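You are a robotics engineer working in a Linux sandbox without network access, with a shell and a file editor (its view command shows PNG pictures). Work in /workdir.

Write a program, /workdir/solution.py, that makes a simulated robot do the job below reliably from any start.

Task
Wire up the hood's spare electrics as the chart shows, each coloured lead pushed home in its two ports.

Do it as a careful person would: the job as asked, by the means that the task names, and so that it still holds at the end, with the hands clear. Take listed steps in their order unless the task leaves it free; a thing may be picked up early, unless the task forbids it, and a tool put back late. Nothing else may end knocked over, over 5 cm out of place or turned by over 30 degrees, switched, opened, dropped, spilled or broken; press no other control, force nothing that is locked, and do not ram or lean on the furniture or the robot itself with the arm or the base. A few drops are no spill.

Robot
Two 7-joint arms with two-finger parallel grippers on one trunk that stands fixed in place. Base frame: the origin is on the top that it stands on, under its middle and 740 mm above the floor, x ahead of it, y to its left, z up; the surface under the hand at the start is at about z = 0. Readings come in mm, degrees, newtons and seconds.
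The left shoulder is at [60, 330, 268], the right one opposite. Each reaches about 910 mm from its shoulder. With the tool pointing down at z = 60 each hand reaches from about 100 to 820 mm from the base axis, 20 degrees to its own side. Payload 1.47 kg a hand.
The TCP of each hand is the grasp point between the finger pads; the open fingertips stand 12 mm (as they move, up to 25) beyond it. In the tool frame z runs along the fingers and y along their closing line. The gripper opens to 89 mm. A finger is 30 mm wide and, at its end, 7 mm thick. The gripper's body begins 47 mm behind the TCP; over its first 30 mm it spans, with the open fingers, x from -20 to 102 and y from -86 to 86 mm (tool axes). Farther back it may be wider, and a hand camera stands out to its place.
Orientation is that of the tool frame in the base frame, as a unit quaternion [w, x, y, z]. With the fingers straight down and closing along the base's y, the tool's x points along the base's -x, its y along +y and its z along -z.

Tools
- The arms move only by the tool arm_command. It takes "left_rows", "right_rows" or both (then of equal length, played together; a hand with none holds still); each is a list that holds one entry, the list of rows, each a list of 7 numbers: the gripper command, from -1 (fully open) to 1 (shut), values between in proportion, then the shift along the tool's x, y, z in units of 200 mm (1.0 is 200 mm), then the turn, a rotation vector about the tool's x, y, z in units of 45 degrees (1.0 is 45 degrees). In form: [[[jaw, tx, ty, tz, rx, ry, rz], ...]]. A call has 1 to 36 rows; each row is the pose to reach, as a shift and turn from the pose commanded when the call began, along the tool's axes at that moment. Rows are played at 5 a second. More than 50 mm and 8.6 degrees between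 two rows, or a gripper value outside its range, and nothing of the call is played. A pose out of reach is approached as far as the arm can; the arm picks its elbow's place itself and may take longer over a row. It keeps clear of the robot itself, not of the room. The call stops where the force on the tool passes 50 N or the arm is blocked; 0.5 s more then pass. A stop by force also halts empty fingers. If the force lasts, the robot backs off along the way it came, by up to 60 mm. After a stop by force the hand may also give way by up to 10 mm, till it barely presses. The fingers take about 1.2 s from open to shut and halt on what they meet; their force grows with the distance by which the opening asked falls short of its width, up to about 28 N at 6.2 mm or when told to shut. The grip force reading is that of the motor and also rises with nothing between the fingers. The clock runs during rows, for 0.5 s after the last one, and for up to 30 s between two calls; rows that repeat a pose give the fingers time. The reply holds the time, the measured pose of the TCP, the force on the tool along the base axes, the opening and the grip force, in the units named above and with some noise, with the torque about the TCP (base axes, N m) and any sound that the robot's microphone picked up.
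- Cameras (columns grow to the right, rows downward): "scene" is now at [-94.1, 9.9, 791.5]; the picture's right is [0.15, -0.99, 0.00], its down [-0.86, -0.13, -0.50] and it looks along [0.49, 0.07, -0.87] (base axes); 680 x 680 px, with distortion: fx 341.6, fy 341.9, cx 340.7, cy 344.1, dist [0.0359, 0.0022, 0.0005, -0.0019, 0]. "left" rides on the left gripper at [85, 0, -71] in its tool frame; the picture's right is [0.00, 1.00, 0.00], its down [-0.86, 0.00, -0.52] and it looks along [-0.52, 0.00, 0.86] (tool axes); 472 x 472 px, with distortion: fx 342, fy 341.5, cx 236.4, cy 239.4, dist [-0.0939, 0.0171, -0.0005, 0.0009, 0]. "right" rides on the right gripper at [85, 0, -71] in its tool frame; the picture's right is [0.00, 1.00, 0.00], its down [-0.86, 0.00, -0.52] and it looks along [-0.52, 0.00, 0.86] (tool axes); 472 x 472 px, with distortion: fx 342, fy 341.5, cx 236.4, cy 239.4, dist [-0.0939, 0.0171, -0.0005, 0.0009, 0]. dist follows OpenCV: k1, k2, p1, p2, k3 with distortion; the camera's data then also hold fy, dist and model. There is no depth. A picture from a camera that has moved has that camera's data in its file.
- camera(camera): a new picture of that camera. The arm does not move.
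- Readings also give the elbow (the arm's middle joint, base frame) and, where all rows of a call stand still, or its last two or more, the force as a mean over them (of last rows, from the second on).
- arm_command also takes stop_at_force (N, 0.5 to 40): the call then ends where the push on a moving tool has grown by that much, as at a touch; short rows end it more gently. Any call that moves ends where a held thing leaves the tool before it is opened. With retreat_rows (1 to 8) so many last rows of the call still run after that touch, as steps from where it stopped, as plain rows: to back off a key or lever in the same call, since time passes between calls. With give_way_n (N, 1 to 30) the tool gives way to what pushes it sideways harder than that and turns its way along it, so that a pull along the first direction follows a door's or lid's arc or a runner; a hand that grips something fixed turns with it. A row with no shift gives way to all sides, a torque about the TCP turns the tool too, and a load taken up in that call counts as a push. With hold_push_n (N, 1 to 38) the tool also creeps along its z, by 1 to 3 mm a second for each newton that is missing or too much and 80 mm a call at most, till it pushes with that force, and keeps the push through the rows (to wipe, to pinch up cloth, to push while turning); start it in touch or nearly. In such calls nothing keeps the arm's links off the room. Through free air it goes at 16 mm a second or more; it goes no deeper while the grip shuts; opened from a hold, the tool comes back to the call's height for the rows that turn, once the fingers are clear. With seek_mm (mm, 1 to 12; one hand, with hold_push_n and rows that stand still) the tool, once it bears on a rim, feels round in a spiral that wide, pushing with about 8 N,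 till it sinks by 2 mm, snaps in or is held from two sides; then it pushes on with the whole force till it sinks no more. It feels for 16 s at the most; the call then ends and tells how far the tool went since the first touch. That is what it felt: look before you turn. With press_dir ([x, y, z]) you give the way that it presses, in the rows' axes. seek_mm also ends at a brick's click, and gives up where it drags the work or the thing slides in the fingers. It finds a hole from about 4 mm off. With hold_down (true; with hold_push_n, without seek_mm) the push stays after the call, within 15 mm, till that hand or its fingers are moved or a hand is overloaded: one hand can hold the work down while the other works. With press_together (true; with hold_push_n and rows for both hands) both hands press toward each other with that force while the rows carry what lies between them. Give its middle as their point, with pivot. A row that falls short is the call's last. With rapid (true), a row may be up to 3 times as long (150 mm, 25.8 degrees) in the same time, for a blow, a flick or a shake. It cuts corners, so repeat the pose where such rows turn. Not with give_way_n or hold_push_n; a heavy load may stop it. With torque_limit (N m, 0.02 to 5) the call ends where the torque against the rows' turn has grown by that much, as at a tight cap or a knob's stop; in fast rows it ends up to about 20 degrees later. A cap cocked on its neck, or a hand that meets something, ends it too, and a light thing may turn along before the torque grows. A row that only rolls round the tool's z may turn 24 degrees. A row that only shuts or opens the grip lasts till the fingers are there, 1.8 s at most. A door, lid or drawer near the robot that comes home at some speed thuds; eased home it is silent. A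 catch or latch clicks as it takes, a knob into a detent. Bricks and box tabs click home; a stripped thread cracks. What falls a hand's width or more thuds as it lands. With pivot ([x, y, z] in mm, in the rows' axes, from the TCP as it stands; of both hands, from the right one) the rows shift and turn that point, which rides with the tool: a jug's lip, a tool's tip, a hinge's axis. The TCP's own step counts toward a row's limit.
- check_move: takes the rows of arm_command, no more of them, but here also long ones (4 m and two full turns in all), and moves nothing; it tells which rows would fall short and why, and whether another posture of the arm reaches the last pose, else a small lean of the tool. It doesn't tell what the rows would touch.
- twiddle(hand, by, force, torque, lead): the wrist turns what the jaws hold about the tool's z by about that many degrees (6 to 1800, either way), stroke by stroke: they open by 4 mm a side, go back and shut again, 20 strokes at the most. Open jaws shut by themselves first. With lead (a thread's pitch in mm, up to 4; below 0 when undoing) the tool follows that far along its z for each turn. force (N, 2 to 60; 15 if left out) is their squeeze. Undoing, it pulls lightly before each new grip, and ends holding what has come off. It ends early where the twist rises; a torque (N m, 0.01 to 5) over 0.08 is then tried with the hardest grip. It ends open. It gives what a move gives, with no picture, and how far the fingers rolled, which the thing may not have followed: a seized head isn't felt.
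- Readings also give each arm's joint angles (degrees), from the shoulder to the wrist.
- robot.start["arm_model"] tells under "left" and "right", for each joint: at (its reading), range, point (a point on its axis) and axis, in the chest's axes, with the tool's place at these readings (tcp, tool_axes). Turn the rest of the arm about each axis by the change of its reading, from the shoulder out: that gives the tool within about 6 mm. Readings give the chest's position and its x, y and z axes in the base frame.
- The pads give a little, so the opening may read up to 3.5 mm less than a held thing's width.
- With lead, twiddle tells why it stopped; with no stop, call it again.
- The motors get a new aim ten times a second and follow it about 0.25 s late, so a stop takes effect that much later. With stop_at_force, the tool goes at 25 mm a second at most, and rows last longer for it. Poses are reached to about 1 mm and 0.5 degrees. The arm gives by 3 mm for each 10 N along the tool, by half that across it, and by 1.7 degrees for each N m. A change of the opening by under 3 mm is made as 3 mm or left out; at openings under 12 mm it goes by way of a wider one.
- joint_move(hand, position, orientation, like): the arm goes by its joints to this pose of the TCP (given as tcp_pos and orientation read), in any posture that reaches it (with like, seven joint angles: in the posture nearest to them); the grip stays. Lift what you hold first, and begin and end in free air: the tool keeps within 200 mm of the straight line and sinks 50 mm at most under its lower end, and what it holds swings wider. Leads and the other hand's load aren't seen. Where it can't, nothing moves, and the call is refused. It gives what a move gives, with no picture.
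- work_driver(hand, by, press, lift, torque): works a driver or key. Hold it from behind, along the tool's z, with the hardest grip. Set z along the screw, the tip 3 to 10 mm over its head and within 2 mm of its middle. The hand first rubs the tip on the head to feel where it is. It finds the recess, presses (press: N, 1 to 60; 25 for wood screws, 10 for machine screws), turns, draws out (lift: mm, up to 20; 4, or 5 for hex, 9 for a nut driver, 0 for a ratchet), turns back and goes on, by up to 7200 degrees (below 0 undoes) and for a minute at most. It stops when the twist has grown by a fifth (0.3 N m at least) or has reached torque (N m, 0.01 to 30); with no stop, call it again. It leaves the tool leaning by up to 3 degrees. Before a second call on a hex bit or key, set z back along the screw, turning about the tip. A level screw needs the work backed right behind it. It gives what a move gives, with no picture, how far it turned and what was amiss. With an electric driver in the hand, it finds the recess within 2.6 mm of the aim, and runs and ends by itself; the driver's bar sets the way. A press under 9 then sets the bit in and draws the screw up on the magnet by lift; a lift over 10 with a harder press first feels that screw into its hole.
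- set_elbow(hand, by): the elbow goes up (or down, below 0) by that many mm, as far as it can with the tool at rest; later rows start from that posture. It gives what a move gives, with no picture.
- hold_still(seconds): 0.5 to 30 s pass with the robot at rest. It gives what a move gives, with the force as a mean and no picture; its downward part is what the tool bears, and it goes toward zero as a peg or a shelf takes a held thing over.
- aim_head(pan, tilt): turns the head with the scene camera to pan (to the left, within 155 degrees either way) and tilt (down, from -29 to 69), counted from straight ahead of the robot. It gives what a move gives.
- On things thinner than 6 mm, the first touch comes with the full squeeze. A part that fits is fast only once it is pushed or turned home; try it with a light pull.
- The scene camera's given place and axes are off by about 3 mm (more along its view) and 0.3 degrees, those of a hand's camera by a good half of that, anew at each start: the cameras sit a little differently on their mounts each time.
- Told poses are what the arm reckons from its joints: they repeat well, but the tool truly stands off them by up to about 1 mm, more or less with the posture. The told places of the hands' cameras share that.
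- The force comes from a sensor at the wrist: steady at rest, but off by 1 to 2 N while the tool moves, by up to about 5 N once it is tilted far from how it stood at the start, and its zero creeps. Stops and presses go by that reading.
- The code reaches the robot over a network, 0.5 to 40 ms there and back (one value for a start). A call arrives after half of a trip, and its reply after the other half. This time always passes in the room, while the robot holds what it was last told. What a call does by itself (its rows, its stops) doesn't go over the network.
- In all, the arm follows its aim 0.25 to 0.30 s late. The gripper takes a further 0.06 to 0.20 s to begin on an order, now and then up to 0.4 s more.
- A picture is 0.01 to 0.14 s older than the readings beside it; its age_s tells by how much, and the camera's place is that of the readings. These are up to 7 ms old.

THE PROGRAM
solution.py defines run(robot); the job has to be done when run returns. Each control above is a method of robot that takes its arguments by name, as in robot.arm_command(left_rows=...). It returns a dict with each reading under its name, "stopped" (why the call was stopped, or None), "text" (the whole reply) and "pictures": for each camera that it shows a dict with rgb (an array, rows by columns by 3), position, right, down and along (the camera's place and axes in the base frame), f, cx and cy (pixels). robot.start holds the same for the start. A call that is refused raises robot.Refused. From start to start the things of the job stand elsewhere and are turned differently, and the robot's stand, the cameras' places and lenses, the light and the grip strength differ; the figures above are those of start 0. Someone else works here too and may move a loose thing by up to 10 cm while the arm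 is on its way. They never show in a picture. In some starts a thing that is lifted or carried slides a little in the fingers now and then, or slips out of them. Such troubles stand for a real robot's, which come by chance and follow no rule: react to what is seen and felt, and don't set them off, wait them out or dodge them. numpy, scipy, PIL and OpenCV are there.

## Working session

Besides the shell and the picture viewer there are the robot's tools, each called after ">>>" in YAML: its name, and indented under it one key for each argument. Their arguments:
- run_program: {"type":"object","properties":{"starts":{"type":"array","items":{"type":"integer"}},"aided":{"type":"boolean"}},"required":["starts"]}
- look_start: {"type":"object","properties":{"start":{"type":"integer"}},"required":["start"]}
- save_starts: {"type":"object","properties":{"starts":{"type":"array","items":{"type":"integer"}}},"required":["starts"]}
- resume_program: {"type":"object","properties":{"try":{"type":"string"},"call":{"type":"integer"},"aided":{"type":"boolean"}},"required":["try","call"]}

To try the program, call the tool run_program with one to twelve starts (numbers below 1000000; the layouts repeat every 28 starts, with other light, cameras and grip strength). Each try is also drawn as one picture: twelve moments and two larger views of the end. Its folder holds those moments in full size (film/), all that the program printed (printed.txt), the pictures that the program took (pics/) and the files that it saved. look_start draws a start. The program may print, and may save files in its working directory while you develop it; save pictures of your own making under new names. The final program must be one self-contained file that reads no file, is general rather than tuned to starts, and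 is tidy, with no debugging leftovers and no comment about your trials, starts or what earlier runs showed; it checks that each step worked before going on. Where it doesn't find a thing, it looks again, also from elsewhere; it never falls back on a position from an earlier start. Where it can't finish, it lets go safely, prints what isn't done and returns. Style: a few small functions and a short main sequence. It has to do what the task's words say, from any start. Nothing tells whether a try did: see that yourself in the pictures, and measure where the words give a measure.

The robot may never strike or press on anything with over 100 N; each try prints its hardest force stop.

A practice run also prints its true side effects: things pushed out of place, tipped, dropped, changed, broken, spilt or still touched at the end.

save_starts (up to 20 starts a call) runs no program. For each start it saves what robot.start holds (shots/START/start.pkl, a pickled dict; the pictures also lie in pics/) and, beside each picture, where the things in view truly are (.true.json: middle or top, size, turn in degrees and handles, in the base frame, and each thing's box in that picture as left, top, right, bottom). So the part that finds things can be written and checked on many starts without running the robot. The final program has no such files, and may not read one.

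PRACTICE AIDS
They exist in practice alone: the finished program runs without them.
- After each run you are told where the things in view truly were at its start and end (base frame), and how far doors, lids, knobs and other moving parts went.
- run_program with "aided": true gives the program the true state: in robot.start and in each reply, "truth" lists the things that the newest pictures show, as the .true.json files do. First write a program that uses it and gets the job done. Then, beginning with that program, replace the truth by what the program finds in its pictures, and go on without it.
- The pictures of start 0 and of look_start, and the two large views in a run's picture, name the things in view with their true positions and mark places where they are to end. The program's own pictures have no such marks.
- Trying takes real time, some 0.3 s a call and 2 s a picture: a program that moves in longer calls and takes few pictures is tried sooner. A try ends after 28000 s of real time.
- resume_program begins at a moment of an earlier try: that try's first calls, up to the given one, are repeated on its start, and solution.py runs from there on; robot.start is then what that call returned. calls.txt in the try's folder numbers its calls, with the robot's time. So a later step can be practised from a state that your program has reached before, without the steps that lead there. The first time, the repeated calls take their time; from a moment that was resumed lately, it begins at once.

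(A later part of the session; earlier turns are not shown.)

```bash
cd /workdir && sed -n 1,520p core.py
```

```text
"""Wires the hood's units as their chart shows. Lengths are in mm, angles in degrees, forces in N."""
from collections import namedtuple
from itertools import combinations, permutations, product, takewhile

import cv2
import numpy as np
from numpy.linalg import norm
from scipy import optimize
from scipy.spatial.transform import Rotation

# The board of units, measured ahead of its face and left of the switch unit's middle.
PORTS = np.r_[360, 330, 300, 235, 205, 135:-136:-30, -205:-326:-30].astype(float)
PORT_Z, BOX_TOP, BENCH = 42., 72., 600.
MAT, WOOD = (100, 117, 108), (115, 88, 55)
TOPS = [(0, 85, -350, 385, (70, 62, 52)), (0, 85, 275, 385, (190, 190, 188)),
        (48, 73, 331, 372, (165, 38, 35)), (0, 85, 179, 261, (175, 172, 138)),
        (0, 85, -160, 160, (115, 118, 130)), (42, 79, -99, 100, (180, 180, 175)),
        (0, 85, -350, -180, (48, 50, 54))]

# Each lead's colour as the chart prints it, and its tone (see tone) against the mat.
INKS = dict(green=(70, 130, 80), purple=(100, 60, 150), brown=(115, 85, 65), pink=(235, 150, 185),
            blue=(50, 90, 175), red=(195, 45, 50), white=(235, 235, 235), yellow=(235, 205, 60),
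            black=(45, 45, 48), orange=(230, 125, 55))
TONES = dict(green=(-.18, -.39, -.37), purple=(-.12, .4, .59), brown=(-.36, .36, -.21), pink=(.25, .49, .17),
             blue=(-.17, -.27, .48), red=(-.31, 1., .02), white=(.5, .12, .04), yellow=(.02, .26, -.98),
             black=(-.8, .09, .04), orange=(-.18, .61, -.62))
NEUTRAL, SURE, DOUBTFUL = ('white', 'black'), .6, .48
PLUG_RADIUS, PLUG_HALF, CORD_RADIUS, LEAD_LENGTH = 6., 12., 1.6, 400.

# The hand: the open finger's outline (tool x, z), its working opening and the TCP's working heights.
FINGER = np.array([(-14.3, -24), (-14.3, 10.4), (14.2, 10.4), (25.7, -.9), (25.7, -25)])
OPENING, GRIP_BACK = 22., 7.
TOUCH_Z, GRIP_Z, CARRY_Z, CLEAR_Z, LOOK_Z, SURVEY_Z = 25.2, 28.5, 92., 170., 180., 270.
UP = np.array([0., 0., 1.])

# A loose plug as it was seen, and a way to take hold of it: where and on what the fingers shut, how far that is
# behind the plug's middle, and how far they slide along the mat to get there.
Plug = namedtuple('Plug', 'middle yaw score')
Hold = namedtuple('Hold', 'grip radius behind run_up')


class Stuck(Exception):
    """A step that could not be done."""


# ---------------------------------------------------------------- geometry

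def heading(yaw):
    return np.array([np.cos(np.radians(yaw)), np.sin(np.radians(yaw)), 0.])


def bearing(vector):
    return np.degrees(np.arctan2(vector[1], vector[0]))


def wrap(angle):
    return (angle + 180) % 360 - 180


class Frame:
    """Level axes on the bench: ahead along yaw, left and up."""

    def __init__(self, origin, yaw):
        self.origin, self.yaw = np.array([origin[0], origin[1], 0.]), yaw
        self.axes = np.array([heading(yaw), heading(yaw + 90), UP])

    def at(self, ahead, left=0., up=0.):
        return self.origin + np.stack(np.broadcast_arrays(ahead, left, up), -1) @ self.axes

    def local(self, point):
        return (point - self.origin) @ self.axes.T

    def pose(self, ahead, left, up, pitch=0.):
        """The tool there, fingers down and pitched forward, its camera behind it."""
        return self.at(ahead, left, up), Rotation.from_euler('ZY', [self.yaw, 180 - pitch], degrees=True)


def at_height(pose, up):
    return np.r_[pose[0][:2], up], pose[1]


def raised(pose):
    return at_height(pose, max(pose[0][2], CLEAR_Z))


def steps_along(start, path, pace):
    """The poses of a path, cut into steps that the arm takes in one row each."""
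    steps = []
    for (p, r), (goal, facing) in zip([start, *path], path):
        turn = (r.inv() * facing).as_rotvec()
        count = int(max(norm(goal - p) / pace, np.degrees(norm(turn)) / 8.4)) + 1
        steps += [(p + k * (goal - p), r * Rotation.from_rotvec(k * turn)) for k in np.arange(1, count + 1) / count]
    return steps


def polish(misfit, start, steps):
    simplex = start + np.eye(len(start) + 1, len(start), -1) * steps
    return optimize.minimize(misfit, start, method='Nelder-Mead',
                             options=dict(initial_simplex=simplex, xatol=.05, fatol=1e-4))


# ---------------------------------------------------------------- pictures

def camera_axes(pic):
    return np.array([pic['right'], pic['down'], pic['along']])


def project(pic, points):
    x, y, z = np.moveaxis((points - pic['position']) @ camera_axes(pic).T, -1, 0)
    z = np.maximum(z, .4 * np.hypot(x, y) + 1e-6)
    x, y = x / z, y / z
    k1, k2, p1, p2, k3 = pic['dist']
    r2 = x * x + y * y
    gain = 1 + r2 * (k1 + r2 * (k2 + r2 * k3))
    return np.stack([pic['cx'] + pic['f'] * (x * gain + 2 * p1 * x * y + p2 * (r2 + 2 * x * x)),
                     pic['cy'] + pic['fy'] * (y * gain + 2 * p2 * x * y + p1 * (r2 + 2 * y * y))], -1)


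def sample(pic, image, points, outside=np.nan):
    """What an image taken like pic shows at a grid of points in the room."""
    pixels = project(pic, points).astype(np.float32)
    return cv2.remap(image, pixels[..., 0], pixels[..., 1], cv2.INTER_LINEAR, borderValue=(outside,) * 4)


def soften(image, width):
    return cv2.GaussianBlur(image, (0, 0), width)


def log_colour(rgb):
    return np.log(np.asarray(rgb, np.float32) + 12)


def tone(rgb, ground):
    """Lightness, redness and blueness of a colour against the ground that it lies on."""
    r, g, b = np.moveaxis(np.log((rgb / ground + .1) / 1.1), -1, 0)
    return np.stack([(r + g + b) / 3, r - g, b - g], -1).astype(np.float32)


def camera_error(pic, position, rotation, width):
    """How far a hand camera sits off its told place, in its own axes, from the open fingers' outline."""
    edge = np.diff(FINGER, axis=0)[:, None]
    along = FINGER[:-1, None] + np.linspace(.2, .8, 15)[:, None] * edge
    outward = edge[..., ::-1] * (-1, 1) / norm(edge, axis=-1, keepdims=True)
    xz = np.array([along + outward, along - outward]).reshape(2, -1, 2)
    points = np.concatenate([np.insert(xz, 1, y, -1) for y in (width / 2, -width / 2)], 1)
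    points = position + points @ rotation.as_matrix().T

    def misfit(error):
        outside, inside = sample(pic, grey, points - error @ camera_axes(pic))
        return np.nanmean(inside - outside)

    error = np.zeros(3)
    for blur in (4, 1.2):
        grey = soften(log_colour(pic['rgb']).mean(-1), blur)
        error = polish(misfit, error, 1).x
    return error


# ---------------------------------------------------------------- the board and its chart

def board_model():
    """Points on the units' tops and faces and on the mat before them, with their colours."""
    rows = [(a, BOX_TOP) for a in range(2, 85, 4)] + [(0, z) for z in range(16, 70, 8)]
    rows += [(-3, 9)] + [(a, 0) for a in range(-26, -10, 4)]
    ahead, left, up = points = np.array([np.broadcast_arrays(a, np.arange(-368., 405, 4), z)
                                         for a, z in rows]).swapaxes(0, 1)
    colours = np.where(up[..., None] == 9, WOOD, MAT)
    for near, far, rightmost, leftmost, colour in TOPS:
        colours[(ahead >= near) & (ahead < far) & (left >= rightmost) & (left < leftmost) & (up > 12)] = colour
    return points, log_colour(colours)


def match_board(pic):
    """The board's frame in a picture of the head camera, and how well the board matches there."""
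    def detail(image):
        image = image + 2 * (image - image.mean(-1, keepdims=True))
        return image - cv2.blur(image, (41, 41))

    def rough(yaw):
        turned = Frame((0, 0), yaw)
        view = detail(sample(pic, image, turned.at(ahead, left, BOX_TOP), 4.5))
        match = cv2.matchTemplate(view, model[points[2, :, 0] == BOX_TOP], cv2.TM_CCOEFF_NORMED)
        _, score, _, (j, i) = cv2.minMaxLoc(match)
        return score, *turned.at(ahead[i, j] - points[0, 0, 0], left[i, j] - points[1, 0, 0])[:2], yaw

    def misfit(x):
        view = detail(sample(pic, image, Frame(x, x[2]).at(*points), 4.5))
        return -np.corrcoef(view.ravel(), model.ravel())[0, 1]

    points, colours = board_model()
    model, image = detail(colours), log_colour(pic['rgb'])
    ahead, left = np.mgrid[100:800:4., -800:800:4.]
    fit = polish(misfit, np.array(max(map(rough, np.arange(-90, 90, 3.)))[1:]), (12, 8, 2))
    return Frame(fit.x, fit.x[2]), -fit.fun


def match_ports(board, pics, turn):
    """The board's frame, turned by no more than turn, that fits the row of port holes, and the share that fit."""
    def moved(x):
        return Frame(board.at(x[0], x[1]), board.yaw + np.clip(x[2], -turn, turn))

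    def holes(x):
        points = moved(x).at(0, PORTS[None], PORT_Z)
        return np.concatenate([sample(pic, dark, points)[0] for pic, dark in zip(pics, spots)])

    def misfit(x):
        return -np.nansum(holes(x))

    greys = [log_colour(pic['rgb']).mean(-1) for pic in pics]
    spots = [np.tanh(8 * (soften(grey, 4) - soften(grey, 2))) for grey in greys]
    best = polish(misfit, min(np.mgrid[-14:15:2, -10:11:2, -1.5:1.6:.5].reshape(3, -1).T, key=misfit), (1, 1, .2)).x
    seen = holes(best)
    return moved(best), np.mean(seen[np.isfinite(seen)] > .25)


def match_chart(pic, board):
    """Each colour's two ports, from the coloured dots under the chart's port names; None if unclear."""
    def reading(row, first, scale):
        cost = unlike[row, np.round(first + scale * (PORTS[0] - PORTS)).astype(int)]
        colours = optimize.linear_sum_assignment(cost.repeat(2, 1))[1] // 2
        return cost[np.arange(len(PORTS)), colours].mean(), colours, cost.argmin(1)

    height, left = np.mgrid[30:-50:-1., 290:-290:-1.]
    view = sample(pic, pic['rgb'], board.at(218 + .342 * height, left, 275 + .94 * height), 0)
    paper = cv2.morphologyEx(cv2.blur(view, (3, 3)), cv2.MORPH_CLOSE, np.ones((41, 41))) + 1.
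    ink = tone(cv2.blur(view, (3, 7)), paper)
    unlike = norm((ink[:, :, None] - tone(np.array(list(INKS.values())), 235.)) * (.7, 1, 1), axis=-1)
    _, colours, likeliest = min((reading(row, first, scale) for row in range(10, 70, 3) for first in range(30, 190)
                                 for scale in np.linspace(.525, .545, 5)), key=lambda r: r[0])
    if np.sum(colours != likeliest) <= 1:
        return {name: list(PORTS[colours == k]) for k, name in enumerate(INKS)}


# ---------------------------------------------------------------- the leads on the mat

def mat_colour(rgb, known):
    """The bare mat's colour at every place of a view, under the light that falls there."""
    hue = tone(rgb, np.median(rgb[known], 0) + 1.)[..., 1:]
    plain = cv2.erode(np.float32(known & (norm(hue, axis=-1) < .25)), np.ones((3, 3)))[..., None]
    filled = soften(rgb * plain, 12) / (soften(plain, 12)[..., None] + 1e-9)
    return cv2.medianBlur(np.where(plain > 0, rgb, filled).astype(np.uint8), 41) + 1.


def lead_shares(rgb, mat):
    """For every pixel, how likely it shows each lead and not the mat, a shadow or another lead's fringe."""
    tones = np.array(list(TONES.values()))
    ratios = 1.1 * np.exp(tones @ np.linalg.inv([[1 / 3, 1, 0], [1 / 3, -1, -1], [1 / 3, 0, 1]])) - .1
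    expected = np.float32(mat[:, :, None] * ratios)
    expected = tone(expected / np.maximum(expected.max(-1, keepdims=True) / 255, 1), mat[:, :, None])
    expected = np.insert(expected, len(TONES), (-.15, 0, 0), 2)
    shading = [.35 if name in NEUTRAL else .15 for name in TONES] + [.25]
    seen = tone(rgb, mat)[:, :, None]
    off = seen - expected
    off[..., 0] = .35 * np.maximum(abs(off[..., 0]) - shading, 0)
    odds = np.exp(-45 * norm(off, axis=-1) / (.7 + norm(expected[..., 1:], axis=-1)))
    shares = np.float32(odds / odds.sum(-1, keepdims=True))[..., :-1]
    around = soften(shares * norm(seen * np.float32((.5, 1, 1)), axis=-1) ** 2, 1.5)
    return shares * (around == around.max(-1, keepdims=True))


class TopView:
    """A hand camera's picture laid flat at a height, a pixel to the millimetre, and sorted by colour."""

    def __init__(self, pic, board, height=PLUG_RADIUS):
        self.board, self.eye, self.height = board, board.local(pic['position']), height
        rays = [(x, y, 1) for x in (-.72, .72) for y in (-.74, .08)] @ camera_axes(pic) @ board.axes.T
        corners = (self.eye + rays * (height - self.eye[2]) / rays[:, 2:])[:, :2]
        self.corner = corners.min(0)
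        ahead, left = np.indices(np.ptp(corners, axis=0).astype(int)) + self.corner[:, None, None]
        points = board.at(ahead, left, height)
        column, row = np.moveaxis(project(pic, points), -1, 0)
        self.known = ((abs(row - 132) < 130) & (abs(column - 235.5) < 233) & (abs(left) < BENCH)
                      & ((ahead < -8 - height / 14) | (abs(left - 17) > 390)))
        self.rgb = sample(pic, soften(pic['rgb'], .7), points, 0)
        shares = lead_shares(self.rgb, mat_colour(self.rgb, self.known)) * self.known[..., None]
        self.leads, self.things = dict(zip(TONES, np.moveaxis(shares, -1, 0).copy())), shares.sum(-1)

    def cells(self, points):
        """The rows and columns at which points on or above the view's plane appear."""
        rays = self.board.local(points) - self.eye
        return self.eye[:2] + rays[..., :2] * np.maximum((self.height - self.eye[2]) / rays[..., 2:], 1) - self.corner

    def at(self, image, points, outside=0.):
        cells = np.float32(self.cells(points))
        return cv2.remap(image, cells[..., 1], cells[..., 0], cv2.INTER_LINEAR, borderValue=outside)

    def shows(self, points):
        return self.at(np.float32(self.known), points).min() > .5

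    def lead(self, colour):
        """The shares of one colour, filled in where other cords pass over it."""
        bridged = cv2.morphologyEx(self.leads[colour], cv2.MORPH_CLOSE, np.ones((11, 11)))
        return soften(np.minimum(bridged, self.leads[colour] + cv2.dilate(self.things - self.leads[colour], None)), .8)

    def likeness(self, image, frame, front=18):
        """How well a plug lying in this frame, seen from its cord up to front, explains an image."""
        along, across = np.mgrid[-34.:front, -10:11.]
        beyond = abs(across) - np.interp(along, [-24, -23, -13, -12, 12, 13], [1.6, 2.6, 4.3, 6, 6, -9])
        seen = self.at(image, frame.at(along, across))
        return seen[beyond <= 0].mean() - seen[beyond > 1].mean()

    def plugs(self, colour, filled=()):
        """The plugs of a colour that are wholly in view and not in the filled ports, the clearest first."""
        def misfit(x):
            return -self.likeness(image, Frame(x, x[2]))

        image, found = self.lead(colour), []
        for port in filled:
            self.draw(image, self.board.at([0, -28], port, PORT_Z), 17, 0)
        blobs = cv2.blur(image, (9, 9)) - cv2.blur(image, (31, 31))
        for _ in range(6):
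            _, strength, _, cell = cv2.minMaxLoc(blobs)
            if strength < .3:
                break
            spot = self.board.at(*(self.corner + cell[::-1]))
            guesses = (np.r_[(spot + shift * heading(yaw))[:2], yaw]
                       for yaw in range(0, 360, 10) for shift in range(-12, 13, 4))
            fit = polish(misfit, min(guesses, key=misfit), (2, 2, 5))
            plug = Plug(np.r_[fit.x[:2], 0], wrap(fit.x[2]), -fit.fun)
            cv2.circle(blobs, cell, 12, 0, -1)
            found += [plug] * int(plug.score > DOUBTFUL)
        found.sort(key=lambda plug: -plug.score)
        return [plug for k, plug in enumerate(found) if self.shows(Frame(*plug[:2]).at(*np.mgrid[-30:16:15, -3:4:6]))
                and not any(np.all(abs(Frame(*other[:2]).local(plug.middle)[:2]) < (30, 9)) for other in found[:k])]

    def cord(self, colour, plug):
        """Frames along a plug's cord, 5 mm apart and facing the plug, as far as it can be followed."""
        image, turns = self.lead(colour), np.arange(-20, 21, 4.)
        frames = [Frame(plug.middle - 24 * heading(plug.yaw), plug.yaw)]
        while len(frames) < 26:
            fan = np.array([Frame(frames[-1].origin, frames[-1].yaw + turn).at(np.arange(-3, -22, -2.))
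                            for turn in turns])
            support = self.at(image, fan).mean(1) - .004 * abs(turns)
            if support.max() < .12:
                break
            yaw = frames[-1].yaw + turns[support.argmax()]
            frames.append(Frame(frames[-1].origin - 5 * heading(yaw), yaw))
        return frames

    def draw(self, image, line, width, value):
        cv2.polylines(image, [np.int32(self.cells(np.array(line))[:, ::-1].round())], False, value, width)

    def obstacles(self, colour, plug, cord, wired):
        """Besides a plug and its cord: the cords that hang from filled ports, the other plugs, and everything."""
        body, away, over = Frame(*plug[:2]).at([17, -12]), np.ones_like(self.things), np.zeros_like(self.things)
        for line, width in ((body, 18), ([body[1], *(frame.origin for frame in cord)], 9)):
            self.draw(away, line, width, 0)
            self.draw(over, line, width // 3, 1)
        rest = {name: share * np.maximum(away, over * (name != colour)) for name, share in self.leads.items()}
        things = sum(rest.values())
        hanging = sum((rest[name] for name in wired), things * over)
        return hanging, cv2.morphologyEx(things, cv2.MORPH_OPEN, np.ones((8, 8))), things

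    def crowding(self, hold, hanging, plugs, things):
        """The area of things in the fingers' way. On a plug they pass over the cords that lie on the mat."""
        along, across = np.mgrid[-17:20., -14 - hold.radius:15 + hold.radius]
        landing = [self.at(hanging, hold.grip.at(along - hold.run_up, across, up)) for up in (0, 24, PORT_Z)]
        along, across = np.mgrid[-17 - hold.run_up:20., -14 - hold.radius:15 + hold.radius]
        low = plugs + hanging / 10 if hold.radius == PLUG_RADIUS else things
        sliding = self.at(low + np.float32(~self.known) / 15, hold.grip.at(along, across), 1 / 15)
        return np.max(landing, 0).sum() * (.5 if hold.run_up > 20 else 1) + sliding.sum()

    def gap(self, colour, port):
        """How far a plug of this colour stands out of a port; None if it is not in it."""
        image = self.lead(colour)
        score, gap = max((self.likeness(image, Frame(self.board.at(-PLUG_HALF - gap, port + side), self.board.yaw), -2), gap)
                         for gap in np.arange(-4, 14, .25) for side in range(-3, 4))
        return gap if score > .35 else None


# ---------------------------------------------------------------- the arms

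class Arm:
    """An arm's kinematics, to try out postures before the arm takes them."""

    def __init__(self, model, chest):
        self.rest, (self.low, self.high) = np.radians(model['at']), np.radians(model['range']).T
        self.points, self.tcp = np.add(model['point'], chest), np.add(model['tcp'], chest)
        self.base, self.axes = self.points[0], model['axis'] / norm(model['axis'], axis=1, keepdims=True)
        self.tool = np.transpose(model['tool_axes'])

    def forward(self, angles):
        """The tool's place and axes, and each joint's place and axis."""
        turned, shift, joints = np.eye(3), np.zeros(3), []
        turns = Rotation.from_rotvec(self.axes * (angles - self.rest)[:, None]).as_matrix()
        for point, axis, turn in zip(self.points, self.axes, turns):
            joints.append((turned @ point + shift, turned @ axis))
            shift, turned = shift + turned @ (point - turn @ point), turned @ turn
        return turned @ self.tcp + shift, turned @ self.tool, *np.swapaxes(joints, 0, 1)

    def pose(self, angles):
        tcp, tool, _, _ = self.forward(angles)
        return tcp, Rotation.from_matrix(tool)

    def azimuth(self, point):
        """The first joint's angle that turns the arm toward a point."""
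        return bearing(point - self.base) * self.axes[0, 2]

    def follow(self, angles, poses, ease=(1,) * 7):
        """The postures that take the tool through poses with the least joint motion; None if out of reach."""
        postures = []
        for goal, facing in poses:
            for _ in range(30):
                tcp, tool, places, axes = self.forward(angles)
                error = np.r_[goal - tcp, 300 * Rotation.from_matrix(facing.as_matrix() @ tool.T).as_rotvec()]
                if norm(error) < 1:
                    break
                jacobian, free = np.vstack([np.cross(axes, tcp - places).T, 300 * axes.T]), np.array(ease, float)
                for _ in range(2):
                    moving = jacobian * free
                    change = free * (moving.T @ np.linalg.solve(moving @ moving.T + 30 * np.eye(6), error))
                    free *= (angles + change > self.low) & (angles + change < self.high)
                angles = np.clip(angles + change / max(1, 3 * abs(change).max()), self.low, self.high)
            else:
                return None
            postures.append(angles)
        return postures

    def postures(self, pose):
        """Upright postures for a pose: the wrist straight or folded over, and wound either way."""
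        azimuth = self.azimuth(pose[0])
        for twist, bend in ((0, 50), (172, -50), (-172, -50)):
            _, tool, _, axes = self.forward(np.radians([azimuth, 10, 0, 120, twist, bend, 0]))
            roll = wrap((bearing(pose[1].apply((0, 1, 0))) - bearing(tool[:, 1])) * np.sign(axes[6, 2]))
            for winding in (roll - 360, roll, roll + 360):
                if abs(winding) < 210:
                    seed = np.radians([azimuth, 10, 0, 120, twist, bend, np.clip(winding, -170, 170)])
                    yield from self.follow(seed, [pose], (1, 1, .4, 1, .3, 1, 1)) or []

    def strain(self, postures, board):
        """How awkward postures are: above 1, the arm comes too near the wall, the chart, the robot or a joint's end."""
        tcp, tool, places, _ = map(np.array, zip(*map(self.forward, postures)))
        elbow = places[:, 3]
        parts = np.array([*np.linspace(elbow, places[:, 5], 4), places[:, 6], tcp, tcp + tool @ (70, 0, -70)])
        radii = np.array([105, 90, 75, 65, 55, 30, 40])[:, None]
        ahead, left, up = np.moveaxis(board.local(parts), -1, 0)
        pole, other, own = (norm((parts - self.base * side)[..., :2], axis=-1) for side in (0, (1, -1, 1), 1))
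        gaps = [np.array([left + BENCH, np.maximum(110 + .36 * up - ahead, abs(left) - 300), pole - 25, other - 80]) - radii,
                own[-2:] - 112, np.where(ahead[-2] > 5, up[-2] - 150, 60),
                ((171, 167) - np.degrees(np.abs(postures)[:, [3, 6]])) * (6, 3)]
        sideways = np.cross(UP, tcp - self.base)
        swing = abs(np.sum((elbow - self.base) * sideways, -1)) / norm(sideways, axis=-1)
        return max(1 - min(map(np.min, gaps)) / 60, swing.max() / 290)


def folded(posture):
    return abs(posture[4]) > np.pi / 2


def with_wrist(posture, azimuth, shoulder, elbow, bend):
    """An upright posture whose wrist is folded and wound as in another."""
    twist, bend = (172 * np.sign(posture[4]), -bend) if folded(posture) else (0, bend)
    return np.r_[np.radians([azimuth, shoulder, 0, elbow, twist, bend]), np.clip(posture[6], -2.5, 2.5)]


class Hand:
    """One arm with its gripper and camera, working at a board."""

    def __init__(self, robot, side, board):
        self.robot, self.side, self.board, self.opening = robot, side, board, OPENING
        self.sign = 1 if side == 'left' else -1
        self.arm = Arm(robot.start['arm_model'][side], robot.start['chest position'])
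        self.read(robot.start)
        self.camera_error = camera_error(robot.start['pictures'][side], *self.pose, self.width)

    def read(self, reply, aim=None):
        """Take in a reply; tells whether the tool got to its aim, which later rows then count from."""
        position, orientation, angles, self.width = (reply[f'{self.side}_{name}'] for name in (
            'tcp_pos', 'orientation', 'joint angles', 'gripper_width'))
        self.angles, self.text = np.radians(angles), reply['text']
        self.pose = np.array(position), Rotation.from_quat(np.roll(orientation, -1))
        there = (aim is not None and not reply['stopped'] and 'commanded pose' not in self.text
                 and norm(self.pose[0] - aim[0]) < 16)
        self.aim = aim if there else self.pose
        return there

    def rows(self, poses):
        origin, back = self.aim[0], self.aim[1].inv()
        return {self.side + '_rows': [[np.r_[1 - self.opening / 44.7, back.apply(p - origin) / 200,
                                             (back * r).as_rotvec(degrees=True) / 45].tolist() for p, r in poses]]}

    def move(self, *path, opening=None, pace=45, **options):
        """Go straight from pose to pose; tells whether the last one was reached."""
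        self.opening = self.opening if opening is None else opening
        steps = steps_along(self.aim, path or [self.aim], pace)
        calls = [steps[k:k + 36] for k in range(0, len(steps), 36)]
        return all(self.read(self.robot.arm_command(**self.rows(call), **options), call[-1]) for call in calls)

    def feel(self, *path, force=10, pace=10):
        """Go from pose to pose until something resists; tells whether the last one was reached."""
        return self.move(*path, pace=pace, stop_at_force=force)

    def rise(self):
        if self.aim[0][2] < CLEAR_Z - 10:
            self.move(raised(self.aim))

    def way_to(self, posture):
        """The postures on the way to one. A wrist swings wide as it is rewound, so it does that in the open."""
        if np.all(abs(posture - self.angles)[[4, 6]] < (1.5, 3.5)):
            return [posture]
        azimuth = self.arm.azimuth(self.board.at(-130, 180 * self.sign))
        return [with_wrist(q, azimuth, *((-7, 117, 72) if folded(q) else (-38, 141, 77)))
                for q in (self.angles, posture)] + [posture]

    def plan(self, *path):
        """The ways to postures from which the arm can go down a path and up again, the easiest first."""
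        choices, top = [], raised(path[0])
        for posture in self.arm.postures(top):
            way, along = self.way_to(posture), self.arm.follow(posture, steps_along(top, [*path, raised(path[-1])], 45))
            if along:
                between = np.linspace([self.angles, *way[:-1]], way, 7)[1:].reshape(-1, 7)[1:]
                strains = self.arm.strain(along, self.board), self.arm.strain(between, self.board)
                choices += [(strains[0] + .2 * len(way), way)] * int(max(strains) < 1)
        return [way for _, way in sorted(choices, key=lambda choice: choice[0])]

    def go(self, way):
        """Go by the joints from posture to posture; tells whether the last one was reached."""
        for posture in way:
            pose = self.arm.pose(posture)
            try:
```

```bash
cd /workdir && sed -n 520,920p core.py
```

```text
            try:
                reply = self.robot.joint_move(hand=self.side, position=pose[0].tolist(), like=np.degrees(posture).tolist(),
                                              orientation=np.roll(pose[1].as_quat(), 1).tolist())
            except self.robot.Refused:
                return False
            if not self.read(reply, pose):
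                return False
        return True

    def travel(self, *path):
        """Go through free air to above a path's first pose, in a posture that suits the whole path."""
        self.rise()
        return any(self.go(way) and 'fall short' not in self.robot.check_move(**self.rows(path))['text']
                   for rank in range(3) for way in self.plan(*path)[rank:rank + 1])

    def park(self):
        """Draw the hand in, high over its base, where the other arm can pass under it."""
        self.rise()
        self.go([with_wrist(self.angles, 0, -45, 98, 88)])

    def picture(self, pose):
        """Settle at a pose near by and take a picture."""
        self.move(pose)
        pic = dict(self.robot.camera(camera=self.side)['pictures'][self.side])
        pic['position'] = pic['position'] + self.camera_error @ camera_axes(pic)
        return pic

    def grasp(self, landing, pose, radius):
        """Come down, slide up to a pose and shut; unless just one thing of this radius is held, let go."""
        if (self.move(at_height(landing, landing[0][2] + 52), opening=2 * radius + 10)
                and self.feel(landing, force=5, pace=4) and norm(pose[0] - landing[0]) > 1):
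            self.feel(pose, force=8, pace=4)
        if np.all(abs(self.aim[0] - pose[0]) < (5, 5, 2)):
            self.move(opening=0)
        return self.holds(radius) or self.let_go()

    def holds(self, radius):
        return -2.5 < self.width - 2 * radius < 1.3

    def let_go(self):
        """Ease off, open the fingers and rise, clear of the board's face."""
        ahead = self.board.local(self.pose[0])[0]
        self.move(self.pose, opening=OPENING)
        self.move((self.aim[0] - self.board.axes[0] * np.clip(ahead + 24, 0, 6), self.aim[1]), raised(self.aim))

    def set_down(self, *path):
        """Carry what is held along a path, as far as it goes easily, and lay it on the mat."""
        if self.width > 1 and path:
            self.feel(*path)
        if self.width > 1:
            self.feel(at_height(self.aim, GRIP_Z + 1), force=6, pace=4)
        self.let_go()


# ---------------------------------------------------------------- handling one plug

def body_hold(plug, run_up=0):
    return Hold(Frame(plug.middle - GRIP_BACK * heading(plug.yaw), plug.yaw), PLUG_RADIUS, GRIP_BACK, run_up)


def way_in(hold):
    """Down behind whatever hangs over a plug, and along the mat to the grip, which pushes those cords aside."""
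    up = TOUCH_Z + .55 * hold.radius
    return hold.grip.pose(-hold.run_up, 0, up + min(hold.run_up / 20, 1.5)), hold.grip.pose(0, 0, up)


def way_out(hold):
    """Back the same way, on until the plug's tip is clear of those cords, and up."""
    back = 12 + .4 * hold.behind
    return (hold.grip.pose(-hold.run_up - 2, 0, GRIP_Z + 4), hold.grip.pose(-hold.run_up - back, 0, GRIP_Z + back),
            hold.grip.pose(-hold.run_up - back, 0, max(CARRY_Z, hold.behind + 60)))


def port_pose(board, port, gap, grip_z=GRIP_Z):
    """The tool, holding a plug taken at this height with its shoulder a gap short of a port."""
    return board.pose(-gap - PLUG_HALF - GRIP_BACK, port, PORT_Z + grip_z - PLUG_RADIUS)


def way_to_port(board, port, grip_z=GRIP_Z):
    return board.pose(-55, port, CARRY_Z), port_pose(board, port, 26, grip_z), port_pose(board, port, 20, grip_z)


def way_to_place(hold, place):
    """Over a place and down backward, so that a plug that hangs by its cord comes to lie there."""
    return (place.pose(-.3 * hold.behind, 0, max(CARRY_Z, hold.behind + 60)),
            place.pose(-hold.behind, 0, GRIP_Z + 4 + .1 * hold.behind))


def route(hold, onward):
    return *way_in(hold), *way_out(hold), *onward


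def press(hand):
    """Push the held plug straight on, firmly."""
    hand.feel((hand.pose[0] + 16 * hand.board.axes[0], hand.aim[1]), force=26, pace=2)


def push_home(hand, port, grip_z, reach):
    """Push the held plug into a port, feeling this far for the hole if need be; tells whether it snapped in."""
    hand.feel(port_pose(hand.board, port, 4, grip_z), force=6, pace=2)
    for _ in range(2):
        if hand.holds(PLUG_RADIUS) and hand.board.local(hand.pose[0])[0] > -28:
            press(hand)
        if hand.holds(PLUG_RADIUS) and 'snap' not in hand.text:
            hand.move(hand.pose)
            hand.move(hold_push_n=26, seek_mm=reach, press_dir=[-1, 0, 0])
        if 'snap' in hand.text:
            return True
    return False


def insert(hand, hold, port, reach):
    """Take a plug to a port and push it home; failing that, lay it down again. Tells whether it snapped in."""
    if not hand.grasp(*way_in(hold), hold.radius):
        return False
    grip_z, retreat = hand.pose[0][2], []
    if hand.feel(*way_out(hold)):
        approach = way_to_port(hand.board, port, grip_z)
        retreat = [way_out(hold)[-1]]
        if hand.feel(*approach) and hand.holds(PLUG_RADIUS):
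            if push_home(hand, port, grip_z, reach):
                hand.let_go()
                return True
            hand.move(approach[1], pace=8)
        retreat.insert(0, at_height(hand.aim, CARRY_Z))
    hand.set_down(*retreat)
    return False


# ---------------------------------------------------------------- the job

def find_board(robot):
    pic = robot.start['pictures']['scene']
    for pan, tilt in ((0, 55), (30, 55), (-30, 55), (None, None)):
        board, score = match_board(pic)
        if score > .4:
            return board
        if pan is None:
            raise Stuck('the board of units was not found')
        robot.aim_head(pan=pan, tilt=tilt)
        pic = robot.camera(camera='scene')['pictures']['scene']


def cover(board, ports, plugs):
    """How badly a lead's cord, once it hangs between its ports, will lie over these plugs."""
    depth = 55 + np.sqrt(max((LEAD_LENGTH / 2 - 54) ** 2 - (np.ptp(ports) / 2) ** 2, 0))
    cord = board.at(*np.linspace([(-45, port) for port in ports], (-depth, np.mean(ports)), 20).T)
    return sum(np.exp(-(norm(cord - plug.middle, axis=-1).min() / 28) ** 2)
               * np.interp(board.local(plug.middle)[0], (-110, -60), (1, 3)) for plug in plugs)


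def times(tried, point):
    """How often the fingers have been at a point in vain."""
    return sum(norm((point - other)[:2]) < 12 for other in tried)


class Job:
    """The two hands at the bench, the ports that they have filled and the loose plugs that they have seen."""

    def __init__(self, robot):
        self.board = find_board(robot)
        self.hands = [Hand(robot, side, self.board) for side in ('left', 'right')]
        self.busy, self.chart = None, {}
        self.filled, self.sightings = {colour: [] for colour in TONES}, {colour: [] for colour in TONES}

    def call(self, hand):
        """Give the bench to one hand."""
        if hand is not self.busy:
            self.hands[hand.sign > 0].park()
            self.busy = hand
        return hand

    def able(self, *path):
        """The hands that can go along a path, the better placed one first."""
        def distance(hand):
            return max(norm(position - hand.arm.base) for position, _ in path) - 150 * (hand is self.busy)
        return (hand for hand in sorted(self.hands, key=distance) if hand.plan(*path))

    def send(self, *path):
        """The hand that has gone to above a path that it can follow; None if neither could."""
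        return next((hand for hand in self.able(*path) if self.call(hand).travel(*path)), None)

    def read_chart(self):
        for ahead, left in ((-90, 0), (-70, 50), (-120, -30)):
            pose = self.board.pose(ahead, left, 380, 42)
            self.chart = self.send(pose) and match_chart(self.busy.picture(pose), self.board)
            if self.chart:
                return
        raise Stuck('the chart could not be read')

    def measure_ports(self, hand, turn):
        """Correct a hand's frame of the board on the ports of its side, as its own camera sees them."""
        pics = []
        for left in (60, 270 if turn else 130, 170, -40, 110):
            pose = self.board.pose(-75, left * hand.sign, 125, 25)
            if self.call(hand).travel(pose):
                pics.append(hand.picture(pose))
                board, share = match_ports(self.board, pics, turn) if len(pics) > 1 else (None, 0)
                if share > .6:
                    hand.board = board
                    return board
        raise Stuck('the ports were not found')

    def view_of(self, place, up, height=PLUG_RADIUS):
        """The view from straight above a place, or from as near to that as a hand gets; None if none does."""
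        ahead, left, _ = self.board.local(place)
        for inward, turn in product((0, 70, 140), (0, 50, -50, 100, -100)):
            eye = Frame(self.board.at(min(ahead, -25), left - inward * np.sign(left)), self.board.yaw + turn)
            pose = eye.pose(62, 0, up, -16)
            if self.send(pose):
                return TopView(self.busy.picture(pose), self.busy.board, height)

    def look(self, place, up):
        """Look down on a place, and note the loose plugs there."""
        view = self.view_of(place, up)
        for colour in self.undone() if view else ():
            now = view.plugs(colour, self.filled[colour])
            earlier = [p for p in self.sightings[colour] if all(norm(p.middle - q.middle) > 15 for q in now)
                       and not view.shows(Frame(*p[:2]).at(*np.mgrid[-30:31:30, -30:31:30]))]
            self.sightings[colour] = now + earlier
        return view

    def loose(self, colour, need=SURE):
        return [plug for plug in self.sightings[colour] if plug.score > need]

    def order(self, colours):
        """The order of work in which the finished cords come to lie over the fewest loose plugs."""
        covers = {(a, b): cover(self.board, self.chart[a], self.loose(b)) for a, b in permutations(colours, 2)}
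        return min(permutations(colours), key=lambda order: sum(map(covers.get, combinations(order, 2))))

    def choose(self, colour, plugs, tried):
        """The best of some plugs and a port for it: near by, and not across the lead's other loose plug."""
        def effort(choice):
            plug, port = choice
            left, *mates = [self.board.local(p.middle)[1] for p in [plug] + self.loose(colour)]
            across = len(ports) > 1 and any((port - mate) * np.sign(left - mate) < 30 for mate in mates if mate != left)
            return abs(port - left) + 300 * across - 500 * plug.score + 60 * times(tried, plug.middle)

        ports = [port for port in self.chart[colour] if port not in self.filled[colour]]
        return min(product(plugs, ports), key=effort)

    def confirm(self, colour, need, tried):
        """A close view of the best plug seen so far, from the side if it is hidden, with the plug and its port."""
        for _ in range(3):
            if self.loose(colour, need):
                plug, _ = self.choose(colour, self.loose(colour, need), tried)
                self.sightings[colour] = [p for p in self.sightings[colour] if p is not plug]
                for aside in (0, 100, -100):
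                    view = self.look(plug.middle - 30 * heading(plug.yaw) + aside * self.board.axes[1], LOOK_Z)
                    seen = [p for p in view.plugs(colour, self.filled[colour]) if p.score > need] if view else []
                    near = [p for p in seen if norm(p.middle - plug.middle) < 60]
                    if near:
                        return view, *self.choose(colour, near, tried)
                    if seen:
                        break

    def find(self, colour, tried):
        """As confirm, with a search of the bench if no plug turns up where one was last seen."""
        side = np.sign(np.mean(self.chart[colour]))
        sweep = [(-110, 200), (-110, 30), (-110, 370), (-270, 200), (-270, -30), (-270, 430), (-110, -200)]
        for need, spot in product((SURE, DOUBTFUL), [None] + sweep):
            if spot:
                self.look(self.board.at(spot[0], side * (spot[1] + 80 * (need < SURE))), SURVEY_Z)
            found = self.confirm(colour, need, tried)
            if found:
                return found
        raise Stuck(f'no loose {colour} plug was found')

    def blocked(self, grip):
        """Whether the units, the plugs in them or the wall leave no room for the hand at a grip."""
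        ahead, left, _ = self.board.local(grip.at(*np.mgrid[-18:19:9, -22:23:11].reshape(2, -1))).T
        body = self.board.local(grip.at(*np.array([(18, 18, -30, -30, -105, -105), (45, -45, 60, -60, 45, -45)])))
        return (any(np.any((ahead > -42) & (abs(left - port) < 8)) for ports in self.filled.values() for port in ports)
                or np.any((body[:, 0] > -6) & (abs(body[:, 1] - 17) < 440)) or np.any(body[:, 1] < -BENCH))

    def holds(self, view, colour, plug, tried):
        """The ways to take hold of a plug, by its body or else by its cord, the most promising first."""
        def cost(hold):
            repeats = times(tried, hold.grip.at(hold.behind)) + 2 * times(tried, hold.grip.at(-hold.run_up))
            return (view.crowding(hold, *obstacles) + .25 * (hold.behind + hold.run_up)
                    + 90 * (hold.radius < PLUG_RADIUS) + 40 * repeats)

        cord = view.cord(colour, plug)
        obstacles = view.obstacles(colour, plug, cord, [name for name in TONES if self.filled[name]])
        holds = [body_hold(plug, run_up) for run_up in (0, *range(24, 121, 12))]
        holds += [Hold(grip, CORD_RADIUS, 24 + 5 * k, 0) for k, grip in enumerate(cord)][4::2]
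        return sorted((hold for hold in holds if not self.blocked(hold.grip)
                       and not self.blocked(Frame(hold.grip.at(-hold.run_up), hold.grip.yaw))), key=cost)

    def clear_places(self, view, plug, port):
        """Places near a plug where it would lie free and could be taken to its port, the best first."""
        def cost(place):
            return (1500 * view.at(clutter, place.at(np.arange(-60, 31, 10.)[None]), .2).mean()
                    + .15 * norm(place.origin - plug.middle) + .15 * abs(wrap(place.yaw - plug.yaw)))

        left = self.board.local(plug.middle)[1]
        view = self.look(self.board.at(-165, left), SURVEY_Z) or view
        clutter = cv2.blur(view.things + np.float32(~view.known) / 5, (45, 45))
        places = [Frame(self.board.at(ahead, left + aside), self.board.yaw + turn)
                  for ahead, aside, turn in product(range(-225, -99, 25), range(-150, 151, 30), (-45, 0, 45))]
        places = sorted((place for place in places if norm(place.origin - plug.middle) > 60), key=cost)
        return [place for place in places[:40] if any(self.able(*route(
            body_hold(Plug(place.origin, place.yaw, 1)), way_to_port(self.board, port))))]

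    def pull_free(self, colour, holds, places):
        """Lift a plug out from among the others and lay it down in a clear place; gives the hold that was tried."""
        for hold, place in product([hold for hold in holds if any(self.able(*route(hold, ())))][:5], places):
            path = route(hold, way_to_place(hold, place))
            taut = any(norm(position - self.board.at(-12, port, PORT_Z)) > LEAD_LENGTH - 40 - hold.behind
                       for position, _ in path[4:] for port in self.filled[colour])
            hand = not taut and self.send(*path)
            if hand:
                if hand.grasp(*path[:2], hold.radius):
                    hand.set_down(*path[2:])
                    self.note_laid(colour, hold)
                return hold

    def note_laid(self, colour, hold):
        """Expect a plug where the hand has just let go of it."""
        position, facing = self.busy.aim
        yaw = bearing(facing.apply((-1, 0, 0)))
        self.sightings[colour].append(Plug(Frame(position, yaw).at(hold.behind), yaw, 1))

    def plug_in(self, colour):
        """Push one loose plug of this colour home in one of its empty ports."""
        tried = []
        for attempt in range(10):
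            view, plug, port = self.find(colour, tried)
            holds = self.holds(view, colour, plug, tried)
            hold = next((hold for hold in takewhile(lambda hold: hold.radius == PLUG_RADIUS, holds)
                         if self.send(*route(hold, way_to_port(self.board, port)))), None)
            if not hold:
                hold = self.pull_free(colour, holds, self.clear_places(view, plug, port))
            elif insert(self.busy, hold, port, min(5 + 2 * attempt, 10)):
                self.filled[colour].append(port)
                self.sightings[colour] = [p for p in self.sightings[colour] if norm(p.middle - plug.middle) > 9]
                return
            else:
                self.note_laid(colour, hold)
            tried += [plug.middle, hold.grip.at(-hold.run_up)] if hold else [plug.middle] * 3
        raise Stuck(f'a {colour} plug would not go in')

    def wire(self):
        """Fill the empty ports, first on the left and then on the right."""
        for side in (1, -1):
            colours = [colour for colour in self.undone() if np.mean(self.chart[colour]) * side > 0]
            for left in (110, 340) if colours else ():
                self.look(self.board.at(-120, side * left), SURVEY_Z)
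            for colour in self.order(colours):
                try:
                    while len(self.filled[colour]) < 2:
                        self.plug_in(colour)
                except Stuck as trouble:
                    print(trouble)

    def press_again(self, port, gap):
        """Take hold of a plug that stands a gap out of its port and push it home; tells whether there was one."""
        hand = self.send(port_pose(self.board, port, gap + 3), port_pose(self.board, port, 3))
        pose = hand and port_pose(hand.board, port, gap + 3, GRIP_Z - 2)
        if hand and hand.grasp(pose, pose, PLUG_RADIUS):
            hand.feel(port_pose(hand.board, port, -10, GRIP_Z - 2), force=26, pace=2)
            hand.let_go()
            return True
        return False

    def check(self):
        """Look at the ports: push home each plug that stands out more than its neighbours, and note those gone."""
        colours = {port: colour for colour, ports in self.chart.items() for port in ports}
        for group in np.split(PORTS[::-1], 4):
            view = self.view_of(self.board.at(-25, group.mean()), LOOK_Z, PORT_Z)
            gaps = {port: view.gap(colours[port], port) for port in group if view}
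            usual = np.median([gap for gap in gaps.values() if gap is not None] or [0])
            for port, gap in gaps.items():
                filled, seen = self.filled[colours[port]], gap is not None
                if (port in filled or seen) and not (port in filled and seen and gap < min(usual + 1.2, 3)):
                    filled[:] = [other for other in filled if other != port]
                    filled += [port] * self.press_again(port, max(gap - usual, 0) if seen else 0)

    def undone(self):
        return [colour for colour, ports in self.filled.items() if len(ports) < 2]


def run(robot):
    job = None
    try:
        job = Job(robot)
        job.read_chart()
        job.board = job.measure_ports(job.hands[0], turn=2)
        job.measure_ports(job.hands[1], turn=0)
        for _ in range(3):
            job.wire()
            job.check()
            if not job.undone():
                break
    except (Stuck, robot.Refused) as trouble:
        print(f'Stopped: {trouble}')
    if job and job.busy:
        job.busy.move(opening=OPENING)
        job.busy.park()
    undone = job.undone() if job else list(TONES)
    print('Not wired: ' + ', '.join(undone) if undone else 'All leads are wired and checked.')
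```

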